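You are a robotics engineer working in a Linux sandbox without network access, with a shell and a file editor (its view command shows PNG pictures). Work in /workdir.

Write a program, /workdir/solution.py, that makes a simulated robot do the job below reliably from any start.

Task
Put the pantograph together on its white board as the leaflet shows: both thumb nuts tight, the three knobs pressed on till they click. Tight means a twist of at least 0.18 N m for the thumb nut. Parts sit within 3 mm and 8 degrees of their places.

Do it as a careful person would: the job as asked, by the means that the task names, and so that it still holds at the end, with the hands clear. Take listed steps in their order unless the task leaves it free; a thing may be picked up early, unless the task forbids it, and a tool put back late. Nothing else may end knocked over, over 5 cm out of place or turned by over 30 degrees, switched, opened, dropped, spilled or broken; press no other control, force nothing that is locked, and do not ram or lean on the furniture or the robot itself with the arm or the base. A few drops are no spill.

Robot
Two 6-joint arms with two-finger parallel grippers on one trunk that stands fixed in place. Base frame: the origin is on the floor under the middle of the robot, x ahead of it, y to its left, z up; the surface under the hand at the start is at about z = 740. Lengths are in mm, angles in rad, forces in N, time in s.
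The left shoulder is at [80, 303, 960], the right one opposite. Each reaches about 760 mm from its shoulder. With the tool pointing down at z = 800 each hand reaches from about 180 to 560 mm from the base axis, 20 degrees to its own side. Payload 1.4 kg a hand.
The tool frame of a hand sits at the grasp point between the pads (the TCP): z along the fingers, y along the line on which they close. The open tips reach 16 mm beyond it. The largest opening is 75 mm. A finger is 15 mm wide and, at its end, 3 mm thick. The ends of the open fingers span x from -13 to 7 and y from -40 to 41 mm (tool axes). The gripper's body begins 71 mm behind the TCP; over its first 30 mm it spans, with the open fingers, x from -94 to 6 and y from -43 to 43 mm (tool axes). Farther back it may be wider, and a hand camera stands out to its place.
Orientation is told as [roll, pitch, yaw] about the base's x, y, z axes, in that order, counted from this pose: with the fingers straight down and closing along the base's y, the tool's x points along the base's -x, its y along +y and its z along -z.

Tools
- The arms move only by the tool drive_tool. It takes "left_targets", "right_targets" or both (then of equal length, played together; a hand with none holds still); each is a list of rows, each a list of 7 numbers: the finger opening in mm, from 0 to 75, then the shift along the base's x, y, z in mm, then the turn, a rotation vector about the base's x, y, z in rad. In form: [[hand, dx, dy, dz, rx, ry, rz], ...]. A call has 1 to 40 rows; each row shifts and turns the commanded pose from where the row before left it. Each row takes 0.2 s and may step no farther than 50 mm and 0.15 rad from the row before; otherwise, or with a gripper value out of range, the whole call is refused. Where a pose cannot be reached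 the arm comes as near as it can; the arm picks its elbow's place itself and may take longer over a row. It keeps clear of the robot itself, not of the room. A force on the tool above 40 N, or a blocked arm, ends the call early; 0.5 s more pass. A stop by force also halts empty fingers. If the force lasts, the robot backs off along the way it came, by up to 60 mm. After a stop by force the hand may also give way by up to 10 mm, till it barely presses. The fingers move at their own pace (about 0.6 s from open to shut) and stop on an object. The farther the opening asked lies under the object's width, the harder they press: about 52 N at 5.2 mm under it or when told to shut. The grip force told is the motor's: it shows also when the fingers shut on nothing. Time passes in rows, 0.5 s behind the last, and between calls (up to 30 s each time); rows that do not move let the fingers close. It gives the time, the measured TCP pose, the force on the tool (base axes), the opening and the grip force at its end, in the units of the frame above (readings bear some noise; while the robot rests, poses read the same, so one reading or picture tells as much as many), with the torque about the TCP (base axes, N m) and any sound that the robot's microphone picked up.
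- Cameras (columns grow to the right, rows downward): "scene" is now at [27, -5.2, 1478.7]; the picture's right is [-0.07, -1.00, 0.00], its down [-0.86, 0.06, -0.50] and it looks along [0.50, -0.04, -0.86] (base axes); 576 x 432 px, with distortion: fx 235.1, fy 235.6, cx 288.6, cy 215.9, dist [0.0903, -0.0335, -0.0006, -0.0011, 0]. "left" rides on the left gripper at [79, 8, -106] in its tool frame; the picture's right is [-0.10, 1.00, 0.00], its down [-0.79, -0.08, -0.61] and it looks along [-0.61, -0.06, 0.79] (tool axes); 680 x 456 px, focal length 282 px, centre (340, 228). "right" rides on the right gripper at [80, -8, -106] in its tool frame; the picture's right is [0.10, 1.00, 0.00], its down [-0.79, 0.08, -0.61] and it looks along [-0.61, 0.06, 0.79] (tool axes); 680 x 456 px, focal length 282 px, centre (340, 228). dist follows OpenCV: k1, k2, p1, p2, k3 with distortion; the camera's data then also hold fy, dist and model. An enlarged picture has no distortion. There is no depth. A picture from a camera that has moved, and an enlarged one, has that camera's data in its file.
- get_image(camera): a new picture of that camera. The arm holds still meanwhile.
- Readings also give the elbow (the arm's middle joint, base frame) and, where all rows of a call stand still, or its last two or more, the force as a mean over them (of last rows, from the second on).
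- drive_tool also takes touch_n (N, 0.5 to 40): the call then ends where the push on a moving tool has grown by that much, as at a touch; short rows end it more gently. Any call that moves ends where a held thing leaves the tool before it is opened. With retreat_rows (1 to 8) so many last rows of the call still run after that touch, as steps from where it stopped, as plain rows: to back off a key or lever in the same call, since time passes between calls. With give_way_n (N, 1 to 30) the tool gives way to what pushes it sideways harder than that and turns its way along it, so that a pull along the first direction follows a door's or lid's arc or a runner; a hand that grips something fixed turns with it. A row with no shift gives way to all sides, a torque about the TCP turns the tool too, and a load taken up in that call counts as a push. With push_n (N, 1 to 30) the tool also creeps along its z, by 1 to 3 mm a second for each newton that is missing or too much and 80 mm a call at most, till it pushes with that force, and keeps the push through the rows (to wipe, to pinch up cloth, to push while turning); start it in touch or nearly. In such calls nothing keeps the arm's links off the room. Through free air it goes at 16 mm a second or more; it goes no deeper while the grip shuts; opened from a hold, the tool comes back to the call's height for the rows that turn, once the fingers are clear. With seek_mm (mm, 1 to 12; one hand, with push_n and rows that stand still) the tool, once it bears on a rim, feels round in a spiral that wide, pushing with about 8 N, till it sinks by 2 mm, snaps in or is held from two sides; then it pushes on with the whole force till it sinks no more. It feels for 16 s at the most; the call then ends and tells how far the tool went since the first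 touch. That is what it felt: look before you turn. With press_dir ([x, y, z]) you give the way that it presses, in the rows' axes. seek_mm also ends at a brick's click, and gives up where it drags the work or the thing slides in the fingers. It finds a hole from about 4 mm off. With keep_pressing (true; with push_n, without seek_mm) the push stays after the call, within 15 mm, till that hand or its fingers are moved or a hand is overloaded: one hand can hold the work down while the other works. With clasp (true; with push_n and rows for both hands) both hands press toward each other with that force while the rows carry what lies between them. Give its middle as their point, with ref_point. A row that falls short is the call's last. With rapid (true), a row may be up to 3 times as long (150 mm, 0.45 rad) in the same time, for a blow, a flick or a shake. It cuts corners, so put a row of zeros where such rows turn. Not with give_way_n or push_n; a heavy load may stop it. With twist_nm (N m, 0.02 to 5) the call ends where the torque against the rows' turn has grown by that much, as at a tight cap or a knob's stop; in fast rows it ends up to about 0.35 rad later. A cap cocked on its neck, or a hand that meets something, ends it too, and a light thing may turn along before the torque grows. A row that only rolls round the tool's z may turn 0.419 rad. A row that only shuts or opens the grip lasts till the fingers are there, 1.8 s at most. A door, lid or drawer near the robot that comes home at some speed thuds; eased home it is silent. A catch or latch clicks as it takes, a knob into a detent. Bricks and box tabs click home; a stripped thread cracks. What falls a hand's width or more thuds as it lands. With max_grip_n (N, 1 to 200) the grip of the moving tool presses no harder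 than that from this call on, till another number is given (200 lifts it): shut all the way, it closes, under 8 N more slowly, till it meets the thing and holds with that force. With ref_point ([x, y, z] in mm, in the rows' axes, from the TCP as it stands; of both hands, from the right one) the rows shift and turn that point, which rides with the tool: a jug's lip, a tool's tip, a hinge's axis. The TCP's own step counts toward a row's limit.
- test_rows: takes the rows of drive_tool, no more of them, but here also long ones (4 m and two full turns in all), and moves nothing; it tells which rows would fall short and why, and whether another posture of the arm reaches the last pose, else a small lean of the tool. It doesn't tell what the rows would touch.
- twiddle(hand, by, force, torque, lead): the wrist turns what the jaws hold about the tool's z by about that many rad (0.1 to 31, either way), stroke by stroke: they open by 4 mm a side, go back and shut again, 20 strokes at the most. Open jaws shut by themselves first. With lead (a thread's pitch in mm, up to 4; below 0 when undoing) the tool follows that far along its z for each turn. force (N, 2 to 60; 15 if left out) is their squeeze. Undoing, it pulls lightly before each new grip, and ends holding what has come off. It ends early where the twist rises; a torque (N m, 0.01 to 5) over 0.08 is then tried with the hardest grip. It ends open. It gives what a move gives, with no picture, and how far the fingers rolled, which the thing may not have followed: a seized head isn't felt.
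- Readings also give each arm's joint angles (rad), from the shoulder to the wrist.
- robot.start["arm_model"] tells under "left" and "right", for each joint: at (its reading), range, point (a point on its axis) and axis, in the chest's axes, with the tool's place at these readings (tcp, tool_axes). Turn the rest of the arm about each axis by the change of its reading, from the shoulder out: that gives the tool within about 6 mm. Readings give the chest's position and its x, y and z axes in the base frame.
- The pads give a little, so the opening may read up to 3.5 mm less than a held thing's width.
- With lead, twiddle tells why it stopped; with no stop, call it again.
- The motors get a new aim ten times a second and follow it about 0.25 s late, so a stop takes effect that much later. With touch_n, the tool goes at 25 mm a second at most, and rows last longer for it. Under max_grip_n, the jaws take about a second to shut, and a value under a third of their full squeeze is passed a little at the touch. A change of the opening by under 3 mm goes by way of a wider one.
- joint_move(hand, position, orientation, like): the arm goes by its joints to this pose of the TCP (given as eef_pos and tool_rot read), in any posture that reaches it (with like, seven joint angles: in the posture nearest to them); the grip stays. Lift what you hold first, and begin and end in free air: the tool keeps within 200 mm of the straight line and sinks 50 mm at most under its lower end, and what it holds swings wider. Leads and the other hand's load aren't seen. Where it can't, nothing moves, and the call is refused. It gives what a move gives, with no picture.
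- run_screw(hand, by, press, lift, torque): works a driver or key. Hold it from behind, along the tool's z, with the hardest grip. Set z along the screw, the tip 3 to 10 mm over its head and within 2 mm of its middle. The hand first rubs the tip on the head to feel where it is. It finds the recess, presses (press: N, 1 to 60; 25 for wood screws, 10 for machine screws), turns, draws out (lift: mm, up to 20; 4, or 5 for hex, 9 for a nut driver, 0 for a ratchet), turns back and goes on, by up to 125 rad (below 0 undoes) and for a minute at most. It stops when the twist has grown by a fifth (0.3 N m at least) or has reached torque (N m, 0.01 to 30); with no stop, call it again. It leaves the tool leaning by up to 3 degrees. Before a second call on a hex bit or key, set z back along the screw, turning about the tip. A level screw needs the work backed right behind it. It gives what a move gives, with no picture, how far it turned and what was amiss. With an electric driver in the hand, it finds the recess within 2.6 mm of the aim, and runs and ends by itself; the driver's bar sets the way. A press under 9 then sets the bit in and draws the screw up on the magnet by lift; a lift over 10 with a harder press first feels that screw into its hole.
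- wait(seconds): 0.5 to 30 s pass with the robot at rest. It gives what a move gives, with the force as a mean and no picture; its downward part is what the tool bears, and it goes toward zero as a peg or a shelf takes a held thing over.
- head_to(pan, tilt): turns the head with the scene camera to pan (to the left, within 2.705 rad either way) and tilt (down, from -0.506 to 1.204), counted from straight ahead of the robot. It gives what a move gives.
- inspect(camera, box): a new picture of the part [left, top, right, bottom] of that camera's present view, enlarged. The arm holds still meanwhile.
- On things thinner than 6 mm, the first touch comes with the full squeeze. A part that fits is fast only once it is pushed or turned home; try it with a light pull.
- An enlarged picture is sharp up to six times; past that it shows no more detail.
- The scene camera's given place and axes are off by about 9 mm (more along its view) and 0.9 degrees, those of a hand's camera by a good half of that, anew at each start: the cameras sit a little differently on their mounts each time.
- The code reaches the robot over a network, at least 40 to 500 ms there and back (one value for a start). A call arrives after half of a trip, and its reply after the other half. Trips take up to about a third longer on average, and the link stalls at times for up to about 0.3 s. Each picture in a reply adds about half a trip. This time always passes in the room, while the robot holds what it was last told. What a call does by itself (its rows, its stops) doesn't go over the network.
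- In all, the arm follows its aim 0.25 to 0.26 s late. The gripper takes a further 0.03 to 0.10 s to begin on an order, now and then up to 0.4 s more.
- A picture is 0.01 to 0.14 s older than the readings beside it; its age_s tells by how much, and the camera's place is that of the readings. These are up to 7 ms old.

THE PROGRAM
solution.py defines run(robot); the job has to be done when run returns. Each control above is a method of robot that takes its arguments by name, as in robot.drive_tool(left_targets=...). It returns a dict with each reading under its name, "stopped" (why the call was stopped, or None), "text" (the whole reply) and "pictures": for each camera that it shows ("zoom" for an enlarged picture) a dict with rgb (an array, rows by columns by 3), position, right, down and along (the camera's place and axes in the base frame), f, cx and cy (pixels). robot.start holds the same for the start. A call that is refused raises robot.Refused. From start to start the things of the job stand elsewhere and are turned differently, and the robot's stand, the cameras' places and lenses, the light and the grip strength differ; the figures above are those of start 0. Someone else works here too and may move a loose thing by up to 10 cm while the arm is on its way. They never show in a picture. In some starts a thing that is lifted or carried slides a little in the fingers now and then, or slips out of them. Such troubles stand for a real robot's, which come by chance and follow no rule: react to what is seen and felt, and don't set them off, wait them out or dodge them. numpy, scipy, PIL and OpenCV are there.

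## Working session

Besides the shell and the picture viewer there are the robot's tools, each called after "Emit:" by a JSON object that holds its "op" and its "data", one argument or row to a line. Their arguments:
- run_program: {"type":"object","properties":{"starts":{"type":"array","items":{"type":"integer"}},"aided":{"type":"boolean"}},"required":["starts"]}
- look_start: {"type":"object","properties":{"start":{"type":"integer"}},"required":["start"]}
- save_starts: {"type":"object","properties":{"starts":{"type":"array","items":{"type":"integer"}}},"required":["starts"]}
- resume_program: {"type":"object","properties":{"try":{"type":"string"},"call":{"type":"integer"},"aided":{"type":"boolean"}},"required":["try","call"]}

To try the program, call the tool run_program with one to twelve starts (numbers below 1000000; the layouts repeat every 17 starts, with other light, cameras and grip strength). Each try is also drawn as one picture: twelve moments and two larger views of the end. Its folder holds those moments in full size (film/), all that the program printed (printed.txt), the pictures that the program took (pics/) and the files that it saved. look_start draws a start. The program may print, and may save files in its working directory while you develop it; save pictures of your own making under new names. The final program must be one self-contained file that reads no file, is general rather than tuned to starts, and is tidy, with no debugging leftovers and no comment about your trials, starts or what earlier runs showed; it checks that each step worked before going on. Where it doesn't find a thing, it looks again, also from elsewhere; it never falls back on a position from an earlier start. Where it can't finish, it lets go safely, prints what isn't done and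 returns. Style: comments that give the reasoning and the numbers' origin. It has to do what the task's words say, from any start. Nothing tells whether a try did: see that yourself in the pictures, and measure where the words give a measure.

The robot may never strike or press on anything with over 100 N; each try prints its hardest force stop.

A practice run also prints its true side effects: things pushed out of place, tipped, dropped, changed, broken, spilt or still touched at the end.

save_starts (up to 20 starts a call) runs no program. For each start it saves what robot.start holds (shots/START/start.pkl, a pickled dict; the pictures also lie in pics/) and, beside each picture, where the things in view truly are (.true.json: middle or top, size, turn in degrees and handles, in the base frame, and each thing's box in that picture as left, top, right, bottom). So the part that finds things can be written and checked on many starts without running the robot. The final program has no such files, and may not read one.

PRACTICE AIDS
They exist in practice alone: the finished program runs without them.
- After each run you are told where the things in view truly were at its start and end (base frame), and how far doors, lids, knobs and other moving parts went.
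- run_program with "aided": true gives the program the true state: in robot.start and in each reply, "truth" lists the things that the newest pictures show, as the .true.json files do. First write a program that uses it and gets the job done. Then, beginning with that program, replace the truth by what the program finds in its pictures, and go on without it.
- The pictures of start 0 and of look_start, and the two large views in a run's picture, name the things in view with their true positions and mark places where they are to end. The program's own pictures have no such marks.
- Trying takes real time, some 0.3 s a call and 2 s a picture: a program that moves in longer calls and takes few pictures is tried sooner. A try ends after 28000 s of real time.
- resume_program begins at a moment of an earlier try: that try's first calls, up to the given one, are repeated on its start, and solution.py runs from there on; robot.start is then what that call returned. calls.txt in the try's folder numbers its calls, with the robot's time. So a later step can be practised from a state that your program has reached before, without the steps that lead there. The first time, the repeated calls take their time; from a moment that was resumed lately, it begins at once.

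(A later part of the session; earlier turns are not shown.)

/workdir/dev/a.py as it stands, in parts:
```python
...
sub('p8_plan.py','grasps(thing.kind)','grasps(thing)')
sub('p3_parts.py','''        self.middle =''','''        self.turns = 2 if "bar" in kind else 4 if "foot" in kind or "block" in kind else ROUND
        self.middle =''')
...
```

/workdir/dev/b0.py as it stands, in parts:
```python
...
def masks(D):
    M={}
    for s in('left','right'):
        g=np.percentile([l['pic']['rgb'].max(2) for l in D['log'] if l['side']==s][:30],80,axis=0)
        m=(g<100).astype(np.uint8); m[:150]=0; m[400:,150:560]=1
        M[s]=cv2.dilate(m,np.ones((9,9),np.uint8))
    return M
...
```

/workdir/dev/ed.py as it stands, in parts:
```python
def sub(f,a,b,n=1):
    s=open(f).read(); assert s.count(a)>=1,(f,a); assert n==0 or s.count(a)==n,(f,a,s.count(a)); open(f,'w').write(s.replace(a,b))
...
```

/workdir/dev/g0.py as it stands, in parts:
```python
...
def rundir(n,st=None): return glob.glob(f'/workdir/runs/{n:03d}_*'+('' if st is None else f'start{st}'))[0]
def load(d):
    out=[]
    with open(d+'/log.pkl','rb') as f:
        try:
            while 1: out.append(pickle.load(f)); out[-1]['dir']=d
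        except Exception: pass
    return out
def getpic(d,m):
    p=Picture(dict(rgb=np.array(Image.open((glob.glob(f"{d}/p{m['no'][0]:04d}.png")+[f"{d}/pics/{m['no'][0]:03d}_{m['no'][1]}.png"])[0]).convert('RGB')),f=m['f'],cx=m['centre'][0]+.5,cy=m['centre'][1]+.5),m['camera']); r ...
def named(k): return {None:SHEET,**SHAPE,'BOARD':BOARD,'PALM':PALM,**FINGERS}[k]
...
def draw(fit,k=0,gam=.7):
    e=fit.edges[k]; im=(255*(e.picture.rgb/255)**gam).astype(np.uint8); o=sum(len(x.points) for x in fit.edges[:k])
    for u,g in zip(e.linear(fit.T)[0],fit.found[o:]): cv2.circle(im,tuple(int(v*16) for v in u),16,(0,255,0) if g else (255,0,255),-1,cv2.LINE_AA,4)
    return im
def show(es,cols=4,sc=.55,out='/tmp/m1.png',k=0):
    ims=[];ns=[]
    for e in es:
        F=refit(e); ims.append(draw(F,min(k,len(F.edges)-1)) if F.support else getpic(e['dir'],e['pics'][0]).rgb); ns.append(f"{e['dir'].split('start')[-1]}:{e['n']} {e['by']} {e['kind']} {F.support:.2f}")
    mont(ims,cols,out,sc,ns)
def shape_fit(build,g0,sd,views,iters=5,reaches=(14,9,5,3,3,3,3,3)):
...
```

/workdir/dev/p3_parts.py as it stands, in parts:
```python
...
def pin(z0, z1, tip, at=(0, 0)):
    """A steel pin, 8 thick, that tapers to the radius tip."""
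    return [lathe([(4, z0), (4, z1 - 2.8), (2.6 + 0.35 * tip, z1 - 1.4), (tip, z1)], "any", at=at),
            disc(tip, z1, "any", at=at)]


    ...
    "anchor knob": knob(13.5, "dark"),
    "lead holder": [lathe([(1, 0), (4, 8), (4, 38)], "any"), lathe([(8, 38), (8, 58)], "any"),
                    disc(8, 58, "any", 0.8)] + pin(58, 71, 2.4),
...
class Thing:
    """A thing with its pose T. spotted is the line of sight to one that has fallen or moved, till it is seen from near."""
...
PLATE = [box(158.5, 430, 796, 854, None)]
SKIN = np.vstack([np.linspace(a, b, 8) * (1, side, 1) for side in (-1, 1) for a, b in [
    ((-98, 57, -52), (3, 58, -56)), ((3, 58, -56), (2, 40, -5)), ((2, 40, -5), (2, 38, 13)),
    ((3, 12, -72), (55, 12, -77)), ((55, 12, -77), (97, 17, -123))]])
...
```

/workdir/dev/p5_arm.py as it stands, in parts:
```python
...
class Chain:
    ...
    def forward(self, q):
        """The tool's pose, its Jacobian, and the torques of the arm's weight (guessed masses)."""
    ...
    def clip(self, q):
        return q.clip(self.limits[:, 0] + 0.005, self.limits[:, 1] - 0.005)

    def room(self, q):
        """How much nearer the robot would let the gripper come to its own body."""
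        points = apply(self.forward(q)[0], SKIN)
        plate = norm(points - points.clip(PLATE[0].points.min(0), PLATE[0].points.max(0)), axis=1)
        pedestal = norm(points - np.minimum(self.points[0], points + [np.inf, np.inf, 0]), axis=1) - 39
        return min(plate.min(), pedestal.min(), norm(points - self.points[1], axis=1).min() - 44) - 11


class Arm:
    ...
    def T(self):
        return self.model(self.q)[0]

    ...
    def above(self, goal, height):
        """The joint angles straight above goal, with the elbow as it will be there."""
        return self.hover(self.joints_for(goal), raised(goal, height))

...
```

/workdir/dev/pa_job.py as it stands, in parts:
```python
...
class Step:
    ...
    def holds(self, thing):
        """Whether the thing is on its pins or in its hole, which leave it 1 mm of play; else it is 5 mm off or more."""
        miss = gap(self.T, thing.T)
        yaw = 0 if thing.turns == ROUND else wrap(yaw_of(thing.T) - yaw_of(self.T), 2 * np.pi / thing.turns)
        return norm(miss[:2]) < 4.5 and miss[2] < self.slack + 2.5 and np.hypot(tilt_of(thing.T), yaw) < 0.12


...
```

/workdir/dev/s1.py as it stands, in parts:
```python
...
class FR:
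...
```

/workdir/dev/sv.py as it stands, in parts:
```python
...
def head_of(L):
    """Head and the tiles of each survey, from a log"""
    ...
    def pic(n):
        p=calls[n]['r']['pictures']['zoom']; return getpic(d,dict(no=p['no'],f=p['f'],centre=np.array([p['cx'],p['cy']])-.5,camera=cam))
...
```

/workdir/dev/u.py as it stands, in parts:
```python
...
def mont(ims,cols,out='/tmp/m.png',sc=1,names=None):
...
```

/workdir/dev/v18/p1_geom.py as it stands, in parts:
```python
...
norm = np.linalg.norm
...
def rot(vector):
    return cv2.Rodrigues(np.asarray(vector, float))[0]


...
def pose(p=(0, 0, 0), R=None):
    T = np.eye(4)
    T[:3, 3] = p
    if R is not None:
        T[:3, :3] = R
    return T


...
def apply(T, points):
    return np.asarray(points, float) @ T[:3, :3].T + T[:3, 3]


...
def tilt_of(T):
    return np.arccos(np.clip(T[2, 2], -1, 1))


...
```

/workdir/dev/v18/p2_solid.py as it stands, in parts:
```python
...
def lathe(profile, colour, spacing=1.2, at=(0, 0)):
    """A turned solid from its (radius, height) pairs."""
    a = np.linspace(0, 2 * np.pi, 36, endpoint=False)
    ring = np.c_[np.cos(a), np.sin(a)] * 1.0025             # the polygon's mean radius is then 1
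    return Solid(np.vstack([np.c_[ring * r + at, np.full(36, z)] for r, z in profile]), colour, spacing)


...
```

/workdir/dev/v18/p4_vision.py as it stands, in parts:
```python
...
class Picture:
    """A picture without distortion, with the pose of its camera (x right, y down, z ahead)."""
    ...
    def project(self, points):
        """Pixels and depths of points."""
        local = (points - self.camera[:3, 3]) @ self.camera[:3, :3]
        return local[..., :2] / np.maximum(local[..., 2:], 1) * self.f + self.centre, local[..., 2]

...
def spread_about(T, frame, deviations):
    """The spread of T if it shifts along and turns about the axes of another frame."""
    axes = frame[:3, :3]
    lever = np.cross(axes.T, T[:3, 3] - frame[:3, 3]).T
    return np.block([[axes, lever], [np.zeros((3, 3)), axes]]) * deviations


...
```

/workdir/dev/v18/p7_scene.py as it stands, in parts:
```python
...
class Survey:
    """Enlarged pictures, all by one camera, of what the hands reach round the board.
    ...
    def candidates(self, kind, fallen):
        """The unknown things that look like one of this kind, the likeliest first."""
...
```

```bash
cd /workdir/dev; cat u.py sv.py s1.py; cat ed.py
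```

```text
import numpy as np,cv2
from PIL import Image
def mont(ims,cols,out='/tmp/m.png',sc=1,names=None):
    ims=[cv2.resize(np.ascontiguousarray(i),None,fx=sc,fy=sc,interpolation=cv2.INTER_AREA if sc<1 else cv2.INTER_CUBIC) for i in ims]
    h=max(i.shape[0] for i in ims);w=max(i.shape[1] for i in ims)
    M=np.zeros((h*((len(ims)+cols-1)//cols),w*cols,3),np.uint8)
    for k,i in enumerate(ims):
        if names: cv2.putText(i,str(names[k]),(3,14),0,.5,(255,255,0),1)
        M[k//cols*h:k//cols*h+i.shape[0],k%cols*w:k%cols*w+i.shape[1]]=i
    Image.fromarray(M).save(out)
from g0 import *
import g0
def head_of(L):
    """Head and the tiles of each survey, from a log"""
    calls={e['n']:e for e in L if e['what']=='call'}; d=L[0]['dir']
    F=max([e for e in L if e['what']=='fit' and e['kind']=='BOARD' and e['n']<12],key=lambda e:e['support'])
    cam=inv(F['T'])@F['pics'][0]['camera']; base=inv(upright([*F['guess'][:2,3],754],yaw_of(F['T'])))
    ns=[n for n,e in calls.items() if e['name']=='inspect' and e['args']['camera']=='scene']
    def pic(n):
        p=calls[n]['r']['pictures']['zoom']; return getpic(d,dict(no=p['no'],f=p['f'],centre=np.array([p['cx'],p['cy']])-.5,camera=cam))
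    return base,pic,ns,calls
from sv import *
import time
class FR:
    def __init__(s,calls,d,ns): s.it=iter(ns); s.calls=calls; s.d=d
    def inspect(s,camera,box):
        n=next(s.it); p=dict(s.calls[n]['r']['pictures']['zoom']); p['rgb']=np.array(Image.open(f'{s.d}/p{n:04d}.png').convert('RGB')); return dict(pictures=dict(zoom=p))
def survey_of(L,things,sl=None):
    base,pic,ns,calls=head_of(L); ns=[n for n in ns if n>=8][:6] if sl is None else ns[sl]
    return Survey(FR(calls,L[0]['dir'],ns),'scene',pic(ns[0]),things,[(PLATE,base)]),base,[t for n in ns for t in calls[n]['r'].get('truth') or []]
def leaflet(L):
    base,pic,ns,calls=head_of(L); h=Head.__new__(Head); h.robot=FR(calls,L[0]['dir'],[7]); h.view=pic(7); return h.find_leaflet()
def errs(things,base,truth):
    out=[]
    for t in things[1:]:
        c=apply(inv(base)@t.T,(t.points.min(0)+t.points.max(0))/2); s=[norm(c-x['centre']) for x in truth if x['name']==t.kind]
        if s and min(s)>25: out.append((t.kind,round(min(s))))
    return out
if __name__=='__main__':
  for st in map(int,sys.argv[2:]):
    L=load(rundir(17,st)); log=[]; g0.say=lambda *a: log.append(a)
    things=[leaflet(L)]; t=time.time(); S,base,truth=survey_of(L,things); S.complete(int(sys.argv[1]))
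    print(st,len(things),errs(things,base,truth+L[0]['start']['truth']),round(time.time()-t),'s',[t.kind for t in things[1:] if not S.confirms(t)])
    print('   ',' | '.join(a[1].split()[0][:3]+a[1].split()[1][:1]+' '+' '.join(f'{int(c[0]*100)}/{int(c[1]*100)}' for c in a[2][:4]) if 'cand' in a[0] else str(a[1:3]) for a in log))
def sub(f,a,b,n=1):
    s=open(f).read(); assert s.count(a)>=1,(f,a); assert n==0 or s.count(a)==n,(f,a,s.count(a)); open(f,'w').write(s.replace(a,b))
def between(f,a,b,new):
    s=open(f).read(); i=s.index(a); j=s.index(b,i+1) if b else len(s); open(f,'w').write(s[:i]+new+s[j:])
```

```bash
cd /workdir/dev; python3 - <<'E'
from ed import *
sub('p5_arm.py','''        """How much nearer the robot would let the gripper come to its own body."""
        points = apply(self.forward(q)[0], SKIN)
        plate = norm(points - points.clip(PLATE[0].points.min(0), PLATE[0].points.max(0)), axis=1)
''','''        """How much nearer the robot would let the gripper come to its own body, here or straight above."""
        points = apply(self.forward(q)[0], SKIN)
        plate = norm(points - np.minimum(PLATE[0].points.max(0), points), axis=1)
''')
E
cat > t.py <<'E'
from sv import *
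ims=[];nm=[]
for st,n0,p in[(17,1048,(292,-273,748)),(24,1077,(256,-84,748)),(27,970,(535,-188,748))]:
    L=load(rundir(19,st)); base,pic,ns,calls=head_of(L); P=apply(base,p); print(st,P,base[:3,3])
    k=0
    for n in [n for n in ns if n>n0][:6]:
        q=pic(n)
        if q.holds(P) and k<1:
            u=q.project(P)[0].astype(int); im=q.rgb.copy(); cv2.circle(im,tuple(int(v) for v in u),70,(255,0,0),1); ims.append(im); nm.append(f'{st}:{n}'); k+=1
    ims.append(np.array(Image.open(sorted(glob.glob(rundir(19,st)+'/film/*'))[-1]).convert('RGB').resize((576,432)))); nm.append('')
mont(ims,2,names=nm)
E
python3 t.py
```

```text
17 [-153.5 -217.6   -6. ] [-444.9   56.  -754. ]
24 [-109.2 -208.9   -6. ] [-365.1 -124.7 -754. ]
27 [  99.7 -233.1   -6. ] [-435.1  -44.4 -754. ]
```

View /tmp/m.png

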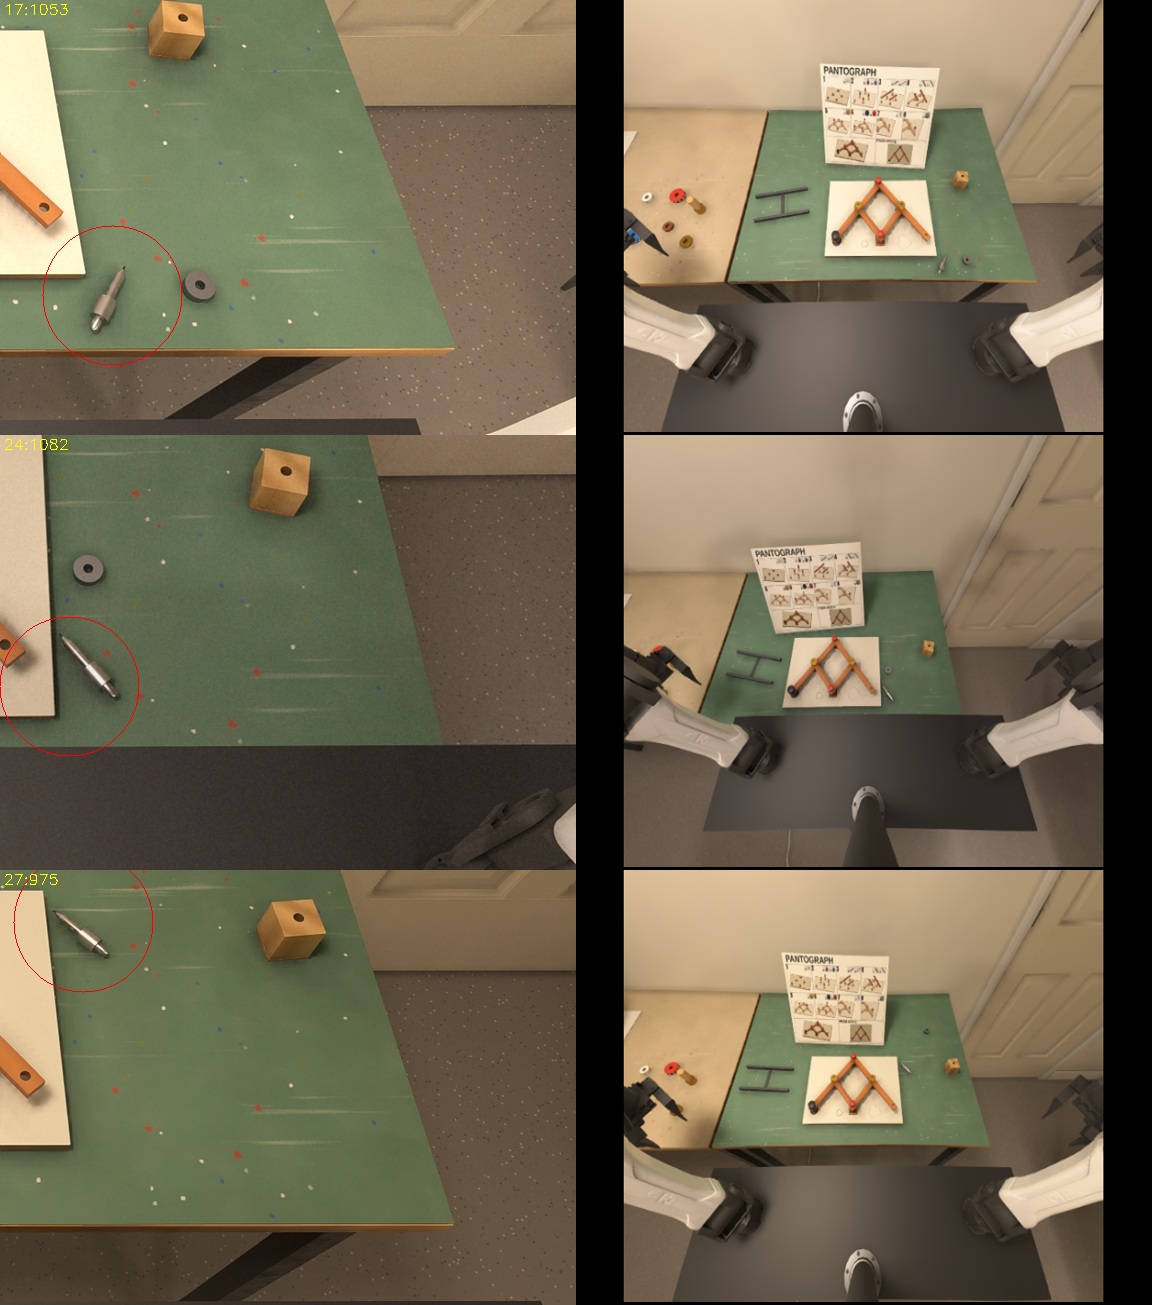

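```bash
cd /workdir/dev; cat > t.py <<'E'
from sv import *
g0.say=print
L=load(rundir(19,17))
es=[]
for n in (1128,1139,1166,1177):
    c=[e for e in L if e['what']=='fit' and e['n']==n and e['kind']=='lead holder']
    es.append(max(c,key=lambda e:e['count']*(2*e['support']-1)))
show(es,2,.9,k=1)
E
python3 t.py
```

```text
(no output)
```

View /tmp/m1.png

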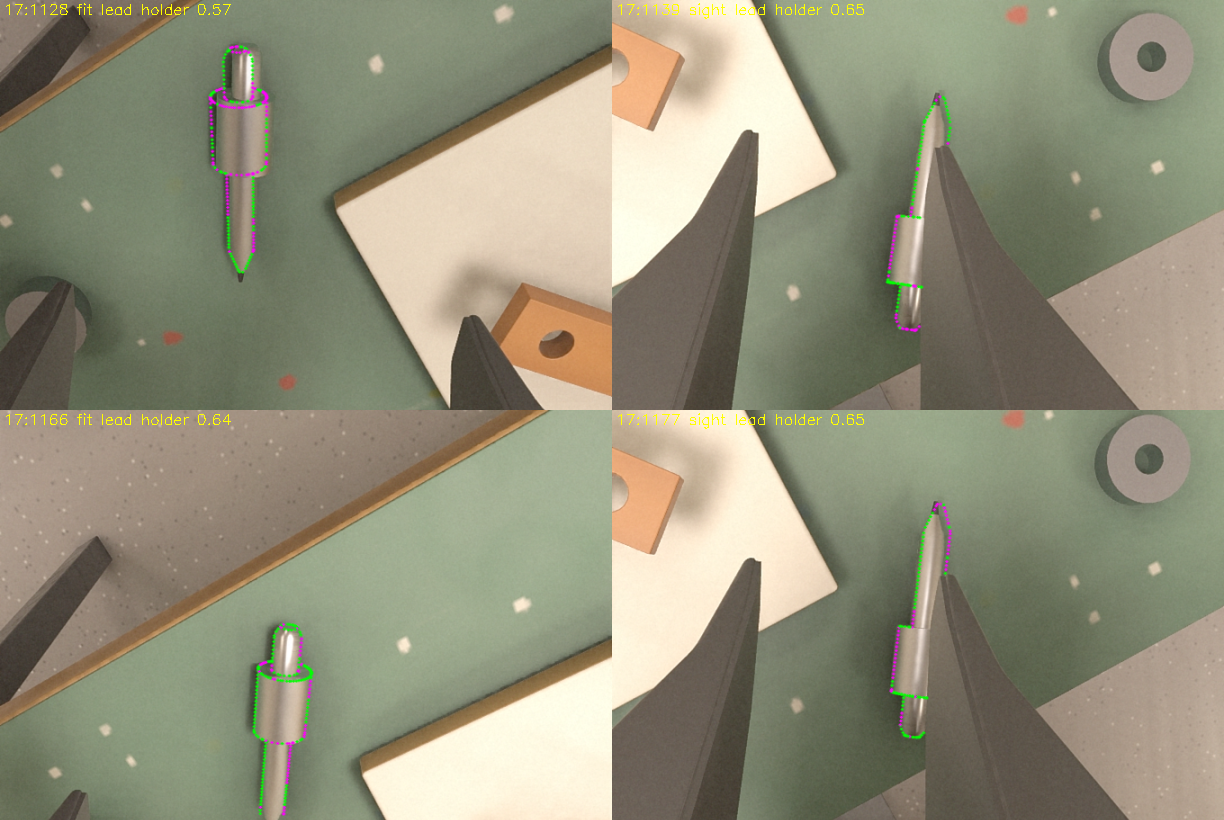

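```bash
cd /workdir/dev; cat > t.py <<'E'
from sv import *
g0.say=print
views=[];es=[]
for st in (17,24,27):
  L=load(rundir(19,st))
  c=[e for e in L if e['what']=='fit' and e['kind']=='lead holder' and len(e['pics'])==2 and e['support']>.55]
  for n in sorted({e['n'] for e in c}):
    e=max([e for e in c if e['n']==n],key=lambda e:e['count']*(2*e['support']-1))
    print(st,n,e['by'],round(e['support'],2),e['count'],apply(e['T'],[0,0,35]),round(tilt_of(e['T']),2))
    if e['T'][1,3]<-100 and e['count']>200: es.append(e)
pickle.dump(es,open('/tmp/es.pkl','wb'))
ims=[]
for e in es[:12]:
    p=getpic(e['dir'],e['pics'][1]); u=p.project(apply(e['T'],[0,0,35]))[0]
    ims.append(cv2.getRectSubPix(p.rgb,(180,340),tuple(u)))
mont(ims,6,sc=1.3,names=[e['n'] for e in es])
E
python3 t.py
```

```text
17 1038 sight 0.85 346 [ 128.  -328.5   26.8] 0.01
17 1122 fit 0.66 440 [-150.8 -213.7  -14.8] 1.72
17 1125 fit 0.73 442 [-153.9 -209.5  -17.2] 1.47
17 1128 fit 0.57 472 [-152.7 -217.   -16.8] 1.51
17 1139 sight 0.65 263 [-156.  -213.7   -6.7] 1.47
17 1160 fit 0.64 472 [-150.1 -212.2  -18.4] 1.54
17 1163 fit 0.66 444 [-152.  -208.6  -20.4] 1.54
17 1166 fit 0.64 458 [-154.2 -214.3   -7.4] 1.57
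17 1177 sight 0.65 271 [-156.  -213.5   -8.8] 1.54
17 1198 fit 0.69 98 [-8.1 71.8 14.8] 2.55
17 1201 fit 0.59 117 [-11.6  70.9  19.7] 1.89
17 1204 fit 0.73 138 [-13.8  75.   20.7] 2.63
17 1223 fit 0.64 470 [-153.1 -212.6  -12.1] 1.5
17 1226 fit 0.61 440 [-175.6 -199.4   -7.3] 1.5
17 1229 fit 0.58 453 [-153.8 -214.4  -11.7] 1.48
17 1271 fit 0.59 85 [ 72.5 -25.9  21.1] 1.95
17 1310 fit 0.73 159 [ 14.5 -87.4  25.1] 2.73
17 1313 fit 0.69 39 [ 38.1 -67.2   9. ] 1.74
17 1395 fit 0.59 98 [ 17.2 -87.2  27. ] 2.88
17 1433 fit 0.66 468 [-151.4 -212.4  -16.9] 1.54
17 1436 fit 0.72 416 [-153.4 -209.2  -17.7] 1.5
24 1067 sight 0.82 348 [  76.5 -409.2   26.6] 0.01
24 1100 fit 0.88 25 [-39.3 112.5   6.8] 2.01
24 1103 fit 0.55 267 [-63.4 119.6  22.5] 2.22
24 1123 fit 0.63 119 [59.9 25.4 11.5] 1.83
24 1126 fit 0.75 36 [60.1 31.3 10.7] 2.06
24 1165 fit 0.62 100 [-28.8 -51.9  12.9] 2.03
24 1194 fit 0.55 412 [-16.8 419.8  19.6] 1.65
24 1217 fit 0.61 203 [-89.5 143.6   9.4] 2.49
24 1220 fit 0.87 52 [-75.9 130.8   4.1] 1.51
24 1289 fit 0.76 75 [  2.1 -90.8  24.3] 0.42
27 960 sight 0.85 346 [  81.8 -426.6   27.4] 0.01
27 1094 fit 0.58 89 [10.1 63.1 24.5] 1.58
27 1100 fit 0.57 81 [-1.5 69.7 23.8] 2.44
27 1317 fit 0.62 13 [16.1 57.9  0.6] 1.55
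27 1323 fit 0.76 42 [22.9 74.2  5.7] 0.82
27 1326 fit 0.56 64 [20.3 55.6  2.8] 1.82
27 1329 fit 0.74 66 [17.8 60.8 -4.7] 1.64
27 1332 fit 0.7 109 [10.9 64.7 10.5] 2.77
```

View /tmp/m.png

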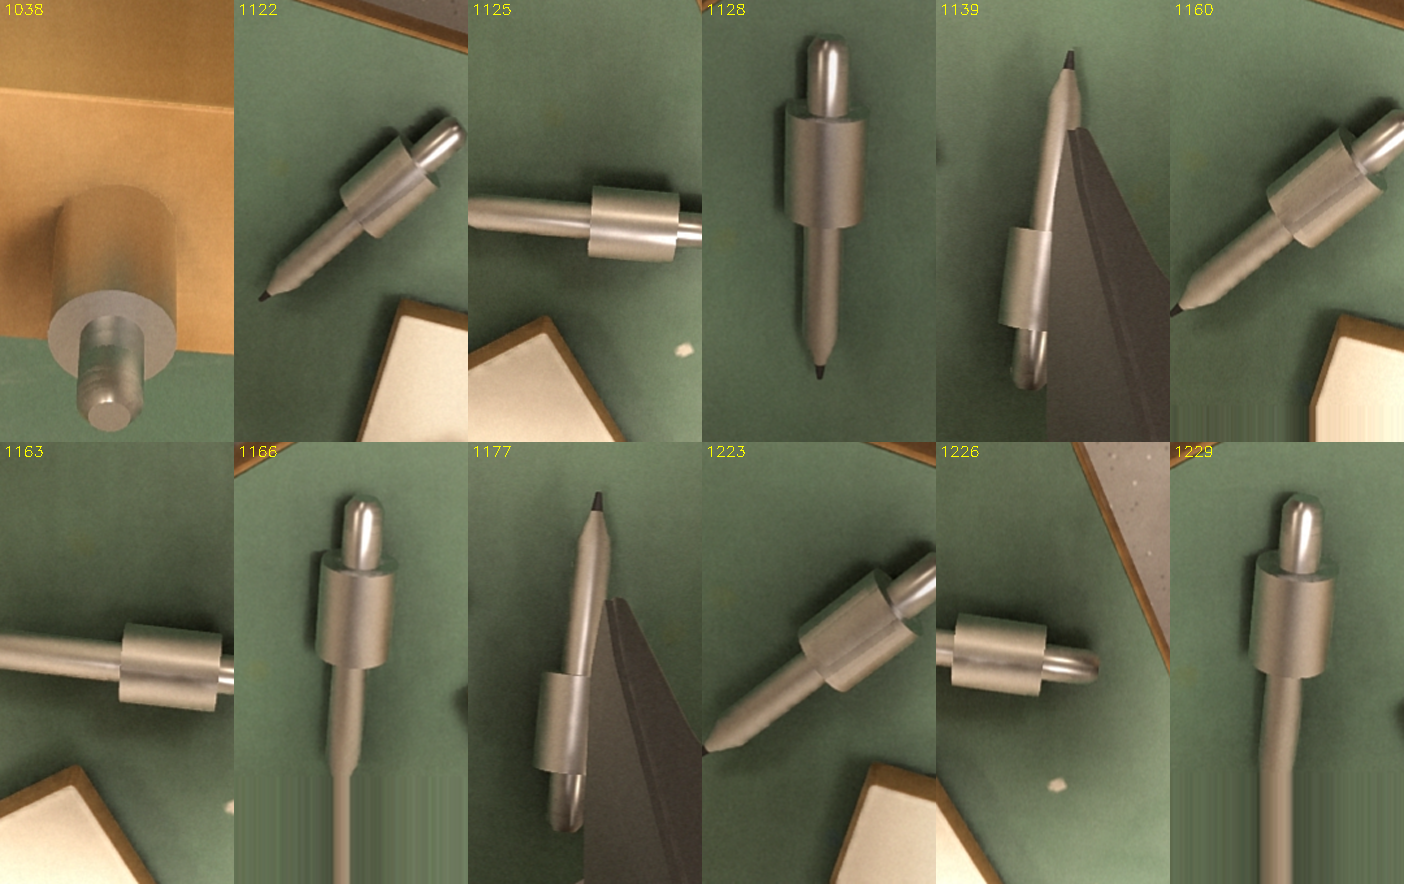

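```bash
cd /workdir/dev; cat > t.py <<'E'
from sv import *
es=[e for e in pickle.load(open('/tmp/es.pkl','rb')) if e['by']=='fit' and e['n']!=1226]
def build(g): return [lathe([(g[0],g[1]),(g[2],g[3]),(g[2],38)],'any'),lathe([(g[4],38),(g[4],g[5])],'any')]+pin(g[5],g[6],2.4)
views=[]
for e in es:
    pics=[getpic(e['dir'],m) for m in e['pics'][1:]]; T=e['T']; c=apply(T,[0,0,48]); eye=pics[0].camera[:3,3]
    c=eye+(c-eye)*(-6-eye[2])/(c[2]-eye[2]); R=rot([0,0,np.arctan2(T[1,2],T[0,2])])@rot([0,np.pi/2,0]); T=pose(c-R@[0,0,48],R)
    views.append((pics,T,spread_about(T,pose(c),[1,1,1,0,0,.05]),[(named(k),T) for k,T in e['others'] if k is not None]))
g,sd,fits=shape_fit(build,[.7,0,4,12,8,58,71],[1,2,1,3,1,1,2],views,6,(5,4,3,3,3,3,3))
print(g*10,sd*10,[round(f.support,2) for f in fits]); print(np.array([apply(f.T,[0,0,48]) for f in fits]).T)
mont([draw(f) for f in fits[:6]],3,sc=.7)
E
python3 t.py
```

```text
[  6.2   5.2  38.  148.8  79.4 581.9 711.6] [ 0.3  0.9  0.1 16.8  0.2  0.4  0.5] [np.float64(0.77), np.float64(0.84), np.float64(0.52), np.float64(0.83), np.float64(0.84), np.float64(0.72), np.float64(0.88), np.float64(0.77), np.float64(0.77), np.float64(0.81)]
[[-165.  -165.4 -166.  -165.3 -165.3 -165.5 -165.4 -165.5 -165.1 -165.3]
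 [-206.8 -206.6 -208.7 -206.8 -206.5 -206.9 -206.7 -206.9 -206.8 -206.6]
 [  -6.7   -6.1   -6.1   -6.1   -6.4   -5.5   -5.9   -5.4   -6.5   -6.5]]
```

View /tmp/m.png

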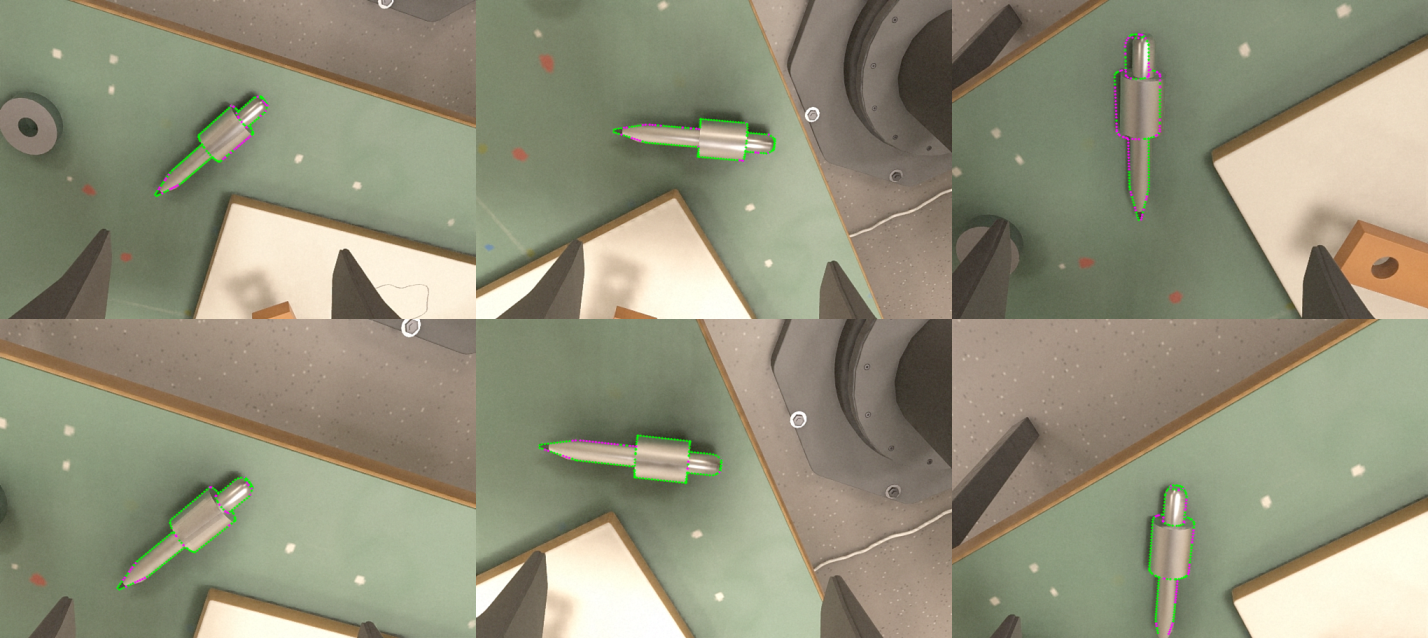

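```bash
cd /workdir/dev; python3 - <<'E'
from ed import *
sub('p3_parts.py','lathe([(1, 0), (4, 8), (4, 38)], "any")','lathe([(0.6, 0), (3.9, 11.5), (3.9, 38)], "any")')
E
cat > t.py <<'E'
from sv import *
import re
for d in sorted(glob.glob('/workdir/runs/019*')):
    L=load(d); base,pic,ns,calls=head_of(L)
    for line in open(d+'/log.txt'):
        m=re.match(r'\[(\d+) \d+s\] (?:DROP (\w+ \w+)|TROUBLE the (\w+ \w+) has slipped)',line)
        if m:
            n=int(m[1]); kind=m[2] or m[3]; tiles=[k for k in ns if k>n][:6]
            tr={tuple(t['centre']):t for k in tiles for t in calls[k]['r'].get('truth') or [] if t['name']==kind}
            print(d[-2:],n,kind,[(apply(base,t['centre']).round().tolist(),t['size'],t.get('turn_deg',t.get('turn'))) for t in tr.values()])
print(list(tr.values())[0])
E
python3 t.py
```

```text
17 132 pivot foot [([-91.0, -192.0, 25.0], [22.0, 22.0, 49.0], None), ([102.0, -5.0, 25.0], [22.0, 22.0, 49.0], None)]
17 720 thumb nut [([23.0, -116.0, 8.0], [27.0, 27.0, 16.0], None), ([8.0, 72.0, 46.0], [27.0, 27.0, 16.0], None)]
17 1047 lead holder [([-154.0, -218.0, -6.0], [16.0, 16.0, 71.0], None)]
20 187 threaded foot [([-12.0, 92.0, 25.0], [22.0, 22.0, 50.0], None), ([128.0, -217.0, -3.0], [22.0, 22.0, 50.0], None)]
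20 529 short bar [([-58.0, -24.0, 24.0], [150.0, 20.0, 9.0], None), ([-53.0, 59.0, 54.0], [150.0, 20.0, 9.0], None)]
20 1076 pivot knob [([45.0, -170.0, 9.0], [20.0, 20.0, 18.0], None), ([-123.0, -337.0, -5.0], [20.0, 20.0, 18.0], None)]
21 209 threaded foot [([-31.0, -171.0, 25.0], [22.0, 22.0, 50.0], None), ([13.0, 68.0, 25.0], [22.0, 22.0, 50.0], None)]
21 420 long bar [([13.0, 68.0, 25.0], [272.0, 20.0, 9.0], None), ([18.0, 3.0, 34.0], [272.0, 20.0, 9.0], None)]
21 493 thumb nut [([254.0, -279.0, -6.0], [27.0, 27.0, 16.0], None), ([-75.0, -369.0, -6.0], [27.0, 27.0, 16.0], None)]
21 984 anchor knob [([-66.0, 53.0, 9.0], [27.0, 27.0, 18.0], None)]
21 1513 anchor knob [([44.0, 151.0, 9.0], [27.0, 27.0, 18.0], None)]
24 142 pivot foot [([82.0, 16.0, 25.0], [22.0, 22.0, 49.0], None), ([-37.0, -360.0, 11.0], [22.0, 22.0, 49.0], None)]
24 469 long bar [([-12.0, 93.0, 25.0], [272.0, 20.0, 9.0], None), ([-4.0, 176.0, 23.0], [272.0, 20.0, 9.0], None)]
24 1076 lead holder [([-109.0, -209.0, -6.0], [16.0, 16.0, 71.0], None)]
25 209 threaded foot [([14.0, 68.0, 25.0], [22.0, 22.0, 50.0], None), ([-35.0, -88.0, 11.0], [22.0, 22.0, 50.0], None)]
27 153 threaded foot [([1.0, -194.0, 25.0], [22.0, 22.0, 50.0], None), ([-33.0, -384.0, 11.0], [22.0, 22.0, 50.0], None)]
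27 449 thumb nut [([15.0, -1.0, 8.0], [27.0, 27.0, 16.0], None), ([-84.0, -411.0, -6.0], [27.0, 27.0, 16.0], None)]
27 969 lead holder [([100.0, -233.0, -6.0], [16.0, 16.0, 71.0], None)]
28 62 pivot foot [([-5.0, -311.0, -3.0], [22.0, 22.0, 49.0], None), ([-65.0, -448.0, 11.0], [22.0, 22.0, 49.0], None)]
28 336 long bar [([19.0, 163.0, 4.0], [272.0, 20.0, 9.0], None), ([8.0, 392.0, 2.0], [272.0, 20.0, 9.0], None)]
28 1058 pivot knob [([101.0, -44.0, 9.0], [20.0, 20.0, 18.0], None), ([186.0, -359.0, -5.0], [20.0, 20.0, 18.0], None)]
30 77 pivot foot [([-64.0, -156.0, 11.0], [22.0, 22.0, 49.0], None), ([-133.0, -281.0, 11.0], [22.0, 22.0, 49.0], None)]
31 144 threaded foot [([15.0, -278.0, 11.0], [22.0, 22.0, 50.0], None), ([-94.0, -427.0, 11.0], [22.0, 22.0, 50.0], None)]
31 318 short bar [([-62.0, 85.0, 4.0], [150.0, 20.0, 9.0], None), ([9.0, 471.0, 2.0], [150.0, 20.0, 9.0], None)]
31 439 long bar [([8.0, 93.0, 25.0], [272.0, 20.0, 9.0], None), ([19.0, 335.0, 2.0], [272.0, 20.0, 9.0], None)]
31 905 pivot knob [([134.0, -96.0, 9.0], [20.0, 20.0, 18.0], None), ([-33.0, -245.0, -5.0], [20.0, 20.0, 18.0], None)]
32 80 pivot foot [([202.0, -322.0, -3.0], [22.0, 22.0, 49.0], None), ([-116.0, -446.0, 11.0], [22.0, 22.0, 49.0], None)]
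{'name': 'pivot foot', 'centre': [605.0, -303.0, 751.0], 'size': [22.0, 22.0, 49.0], 'yaw': 165.0, 'tilt': 90, 'foot_top_z': [740.0, 762.0]}
```

```bash
cd /workdir/dev; cat > dr.py <<'E'
"""collect drop cases -> /tmp/cases.pkl"""
from s1 import *
import re
out=[]
for d in sorted(sum((glob.glob(f'/workdir/runs/0{r}*') for r in sys.argv[1:]),[])):
    L=load(d); base,pic,ns,calls=head_of(L)
    sts=sorted((int(f.split('_')[-1][:-4]),f) for f in glob.glob(d+'/state*'))
    for line in open(d+'/log.txt'):
        m=re.match(r'\[(\d+) \d+s\] (?:DROP (\w+ \w+)|TROUBLE the (\w+ \w+) has slipped)',line)
        if not m: continue
        n=int(m[1]); kind=m[2] or m[3]; tiles=[k for k in ns if k>n][:6]
        if len(tiles)<6: continue
        tr=lambda tiles:{tuple(t['centre']):t for k in tiles for t in calls[k]['r'].get('truth') or [] if t['name']==kind}
        a,b=tr([k for k in ns if k<n][-6:]),tr(tiles)
        new=max(b.values(),key=lambda t:min([norm(np.subtract(t['centre'],c)) for c in a]+[999])); old=max(a,key=lambda t:min(norm(np.subtract(t,c)) for c in b))
        f=[f for k,f in sts if k<n][-1]; s=pickle.load(open(f,'rb')); th=[Thing(*t) for t in s['things']]
        th.remove(min([t for t in th if t.kind==kind],key=lambda t:norm(t.centre-apply(base,old))))
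        out.append(dict(d=d,n=n,kind=kind,p=apply(base,new['centre']),tilt=new.get('tilt',0),things=[(t.kind,t.T) for t in th],base=base,cam=pic(tiles[0]).camera,calls={k:calls[k] for k in tiles},state=f,
            ex=[e for e in L if e['what']=='fit' and e['by']=='fit' and len(e['pics'])==2 and e['kind']==kind and e['n']==min([x['n'] for x in L if x['what']=='fit' and x['by']=='fit' and len(x['pics'])==2 and x['n']>n]+[1e9])][:1]))
        print(len(out)-1,d[-2:],n,kind,out[-1]['p'].round(),out[-1]['tilt'])
pickle.dump(out,open('/workdir/dev/cases.pkl','wb'))
E
python3 dr.py 19
cat > d2.py <<'E'
from s1 import *
C=pickle.load(open('/workdir/dev/cases.pkl','rb'))
def surv(c):
    v=Picture(dict(rgb=np.zeros((432,576,3)),f=235,cx=288,cy=216),c['cam'])
    return Survey(FR(c['calls'],c['d'],list(c['calls'])),'scene',v,[Thing(*t) for t in c['things']],[(PLATE,c['base'])])
if __name__=='__main__':
  for i in map(int,sys.argv[1:]) if sys.argv[1:] else range(len(C)):
    c=C[i]; g0.say=lambda *a:0; S=surv(c); r=S.candidates(c['kind'],True)
    print(i,c['kind'],c['p'].round(),c['tilt'],[('*' if norm(t.centre-c['p'])<22 else '')+str(t.dbg) for t in r[:3]])
E
cat > t.py <<'E'
from d2 import *
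ims=[]
for c in C:
    if c['kind']=='lead holder':
        S=surv(c); i=((c['p'][:2]-S.LOW)/2).astype(int); im=np.exp(S.top.colour).clip(0,255).astype(np.uint8); m=im.copy()
        for k,col in dict(grey=(255,0,255),wood=(255,128,0),table=(0,90,0),blue=(0,0,255)).items(): m[S.masks[k]]=col
        for x in(im,m): ims.append(x[max(i[0]-30,0):i[0]+30,i[1]-30:i[1]+30][::-1,::-1])
mont(ims,6,sc=3.5)
E
python3 t.py
```

```text
0 17 132 pivot foot [ -91. -192.   25.] 0
1 17 720 thumb nut [  23. -116.    8.] 0
2 17 1047 lead holder [-154. -218.   -6.] 90
3 20 187 threaded foot [ 128. -217.   -3.] 90
4 20 529 short bar [-53.  59.  54.] 0
5 20 1076 pivot knob [  45. -170.    9.] 0
6 21 209 threaded foot [ -31. -171.   25.] 0
7 21 420 long bar [18.  3. 34.] 0
8 21 493 thumb nut [ 254. -279.   -6.] 0
9 21 984 anchor knob [-66.  53.   9.] 0
10 21 1513 anchor knob [ 44. 151.   9.] 180
11 24 142 pivot foot [ -37. -360.   11.] 0
12 24 469 long bar [ -4. 176.  23.] 10
13 24 1076 lead holder [-109. -209.   -6.] 90
14 25 209 threaded foot [-35. -88.  11.] 90
15 27 153 threaded foot [   1. -194.   25.] 0
16 27 449 thumb nut [15. -1.  8.] 180
17 27 969 lead holder [ 100. -233.   -6.] 90
18 28 62 pivot foot [  -5. -311.   -3.] 90
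19 28 336 long bar [ 19. 163.   4.] 0
20 28 1058 pivot knob [101. -44.   9.] 0
21 30 77 pivot foot [ -64. -156.   11.] 90
22 31 144 threaded foot [  15. -278.   11.] 0
23 31 318 short bar [-62.  85.   4.] 0
24 31 439 long bar [ 19. 335.   2.] 180
25 31 905 pivot knob [134. -96.   9.] 0
26 32 80 pivot foot [ 202. -322.   -3.] 90
```

View /tmp/m.png

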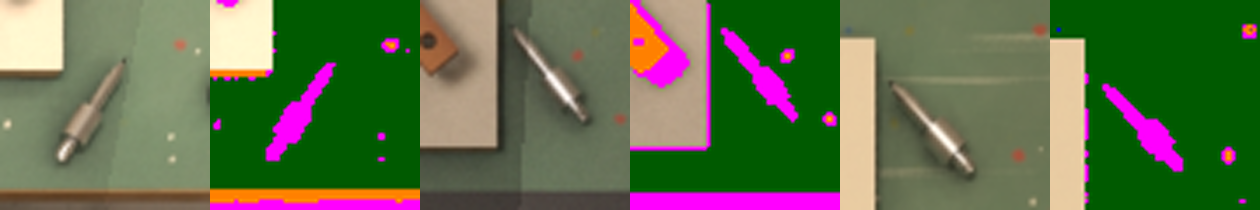

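```bash
cd /workdir/dev; ./lg 19 20 1076 1330 "  st \|confirm\|align\|seat\|aside" | cut -c1-170 | head -70
```

```text
[1076] DROP pivot knob [ 63.6 -185.9 85.3]
[1077] SOUND drive_tool thud
[1077] TROUBLE test drop
[1092] check pivot knob 0.41 220 [ 0.6 -3.5 -2.6 -55.3 -57.4 0. ]
[1095] check pivot knob 0.34 198 [-3.9 4.3 -1.5 9.7 -7.5 0. ]
[1095] NOT IN PLACE pivot knob (far)
[1095] cand pivot knob [(0.98, 0.71, 151, 66, -187, 3, 1.05)]
[1095] STATE 11
[1098] examine pivot knob 0.76 314 [ 64.4 -184.8 8.9] 2.5
[1098] PLAN pivot knob (far) right [ 64.4 -184.8 11.8] [ -3. -160. 10.] 16.0 (4.3, 2.1, 0) [-0.4 0.5] [ 1. -0.1] [2.5 0.4]
[1101] sight pivot knob 0.55 314 [-3.5 -2.1 -5.7] 0.04
[1101] TROUBLE the pivot knob is not where it was
[1115] check pivot knob 0.39 218 [ 0.5 -3.6 -2.8 -53. -57. 0. ]
[1118] check pivot knob 0.37 202 [-2.9 4. -2.1 -4.8 -7.7 0. ]
[1118] NOT IN PLACE pivot knob (far)
[1118] cand pivot knob [(0.97, 0.71, 147, 66, -187, 4, 0.06)]
[1118] STATE 11
[1121] examine pivot knob 0.9 314 [ 72.2 -181.8 -6.6] 2.73
[1121] PLAN pivot knob (far) right [ 72.2 -181.8 11.1] [ -3. -160. 10.] 16.0 (5.1, 2.34, -4) [-0.4 0.6] [1. 0.1] [2.6 0.4]
[1125] sight pivot knob 0.63 314 [ -7.3 -3.1 -10.1] 0.05
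[1129] sight pivot knob 0.68 314 [ 1.1 0.7 -0.3] -0.01
[1130] st [-1.4 -0.3 23.2] [ -0.7 21.8 -5.1 -10.4 -0.2 12.5] 19
[1131] st [ 2.5 0.5 14.7] [ 1.9 32.2 -4.5 -8.9 7.8 10. ] 19
[1132] st [1. 1.2 6.2] [-1.2 38.7 -5.9 -7.4 -6.2 -9.7] 19
[1133] st [1.3 0.9 6.2] [ -1.5 29.1 11. -21.5 6.4 4.5] 19
[1134] st [1.6 0.7 6.2] [ -0.2 37.8 10.9 -20.5 11.1 5.6] 19
[1134] at grasp [1.6 0.7 6.2] [ -3.4 -13.4 -1.6]
[1134] TROUBLE the fingers stopped 6 mm too high at the pivot knob
[1148] check pivot knob 0.44 216 [ 0.5 -3.8 -2.8 -68.9 -71.8 0. ]
[1154] check pivot knob 0.39 198 [-3.6 4.4 -1.3 11.7 -4.3 0. ]
[1154] NOT IN PLACE pivot knob (far)
[1154] cand pivot knob [(0.97, 0.71, 149, 66, -187, 5, 2.11)]
[1154] STATE 11
[1157] examine pivot knob 0.91 314 [ 65.4 -184.4 2.6] 3.14
[1157] PLAN pivot knob (far) right [ 65.4 -184.4 9. ] [ 105. -169. 10.] 16.0 (5.7, -2.34, 0) [ 0.8 -0.8] [ 2.6 -0. ] [1.8 1.5]
[1160] sight pivot knob 0.93 322 [-0.3 -1.9 -4.4] -0.05
[1163] sight pivot knob 0.92 318 [1.6 0.9 1. ] 0.01
[1164] st [-1.9 -1.1 16.5] [ 1.5 15.3 -2.7 -17.7 4.4 -9.6] 12
[1165] st [0.7 0.2 5.2] [ 3.9 17.3 0.5 -21.8 1.8 -5.1] 12
[1166] st [2.6 1.2 4.3] [ 3.7 17.5 0.3 -2.7 3.6 8.2] 12
[1167] st [2.7 1.2 4. ] [ 3.1 21.3 2.3 10.5 4.4 6.7] 12
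[1168] st [3. 1.7 4. ] [ 2.9 24.9 4.1 19.7 7.9 -6.8] 12
[1168] at grasp [3. 1.7 4. ] [ 12.5 -24.8 1.3]
[1168] TROUBLE the fingers stopped 4 mm too high at the pivot knob
[1181] check pivot knob 0.41 220 [ 0.6 -3.8 -3. -62.8 -67.7 0. ]
[1184] check pivot knob 0.39 202 [ -2.8 4.4 -1.7 -17. -10.2 0. ]
[1184] NOT IN PLACE pivot knob (far)
[1184] cand pivot knob [(0.97, 0.71, 149, 66, -187, 5, 2.12)]
[1184] STATE 11
[1187] examine pivot knob 0.84 314 [ 63.5 -185.5 11.6] 2.49
[1187] PLAN pivot knob (far) right [ 63.5 -185.5 11.8] [ -3. -160. 10.] 16.0 (4.3, 2.1, 0) [-0.4 0.5] [ 1. -0.2] [2.5 0.4]
[1190] sight pivot knob 0.6 314 [-2.7 -0.9 -7.2] -0.1
[1193] sight pivot knob 0.61 314 [1.2 0.7 2.2] 0.09
[1194] st [ 0. 0.4 20. ] [ 0.1 18.5 -2.8 -1.7 -4.2 -9.8] 19
[1195] st [-1.4 0.7 6.6] [ -2.5 8.5 5.6 -12.6 -4.4 -8.5] 19
[1196] st [0.9 0.3 2.8] [-0.9 18.6 -0. -2.9 8.5 9.2] 19
[1197] st [-0. -0.2 -0.7] [ 0.3 15. 2.9 -5.2 9.1 6. ] 19
[1197] at grasp [-0. -0.2 -0.7] [68.4 20.6 -3.6]
[1203] st [-1.1 0.1 5.8] [-2. 9.1 0.4 -7.9 1.2 3.3] 12
[1204] st [1.5 0.6 2.5] [ 0.1 14.8 -1.5 -2. 6.1 3.1] 12
[1205] st [-0.1 0.5 0. ] [-1.7 16.6 -0.6 -6.2 -3.8 -2.1] 12
[1206] st [ 0.3 0. -0.2] [ 0.6 28.5 -0.5 -14.2 8.2 7.4] 12
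[1206] set down -0.2
[1209] PLAN pivot knob (far) right [ 9. -159.7 10. ] [ 6. -160. 0.] 16.0 (2.4, 0.98, 0) [-0.6 1. ] [1.1 0.2] [ 2.9 -0.3]
[1212] sight pivot knob 0.74 310 [-10.8 0.8 -6.3] 0.03
[1215] sight pivot knob 0.77 296 [1.2 1.4 0. ] 0.0
[1216] st [ 1. -0.9 18.1] [ -0. 16.2 3. -7.1 -11. -8. ] 19
[1217] st [-0.3 0.5 5.9] [-1.1 16.9 1.1 -4.9 -9.7 -8.2] 19
[1218] st [-0.9 0.3 4.3] [ -1.6 14.9 5.5 -15. 6.4 4.1] 19
[1219] st [-0.8 -0.3 3.9] [ 0.3 19.1 4.2 -23. 10. 4. ] 19
```

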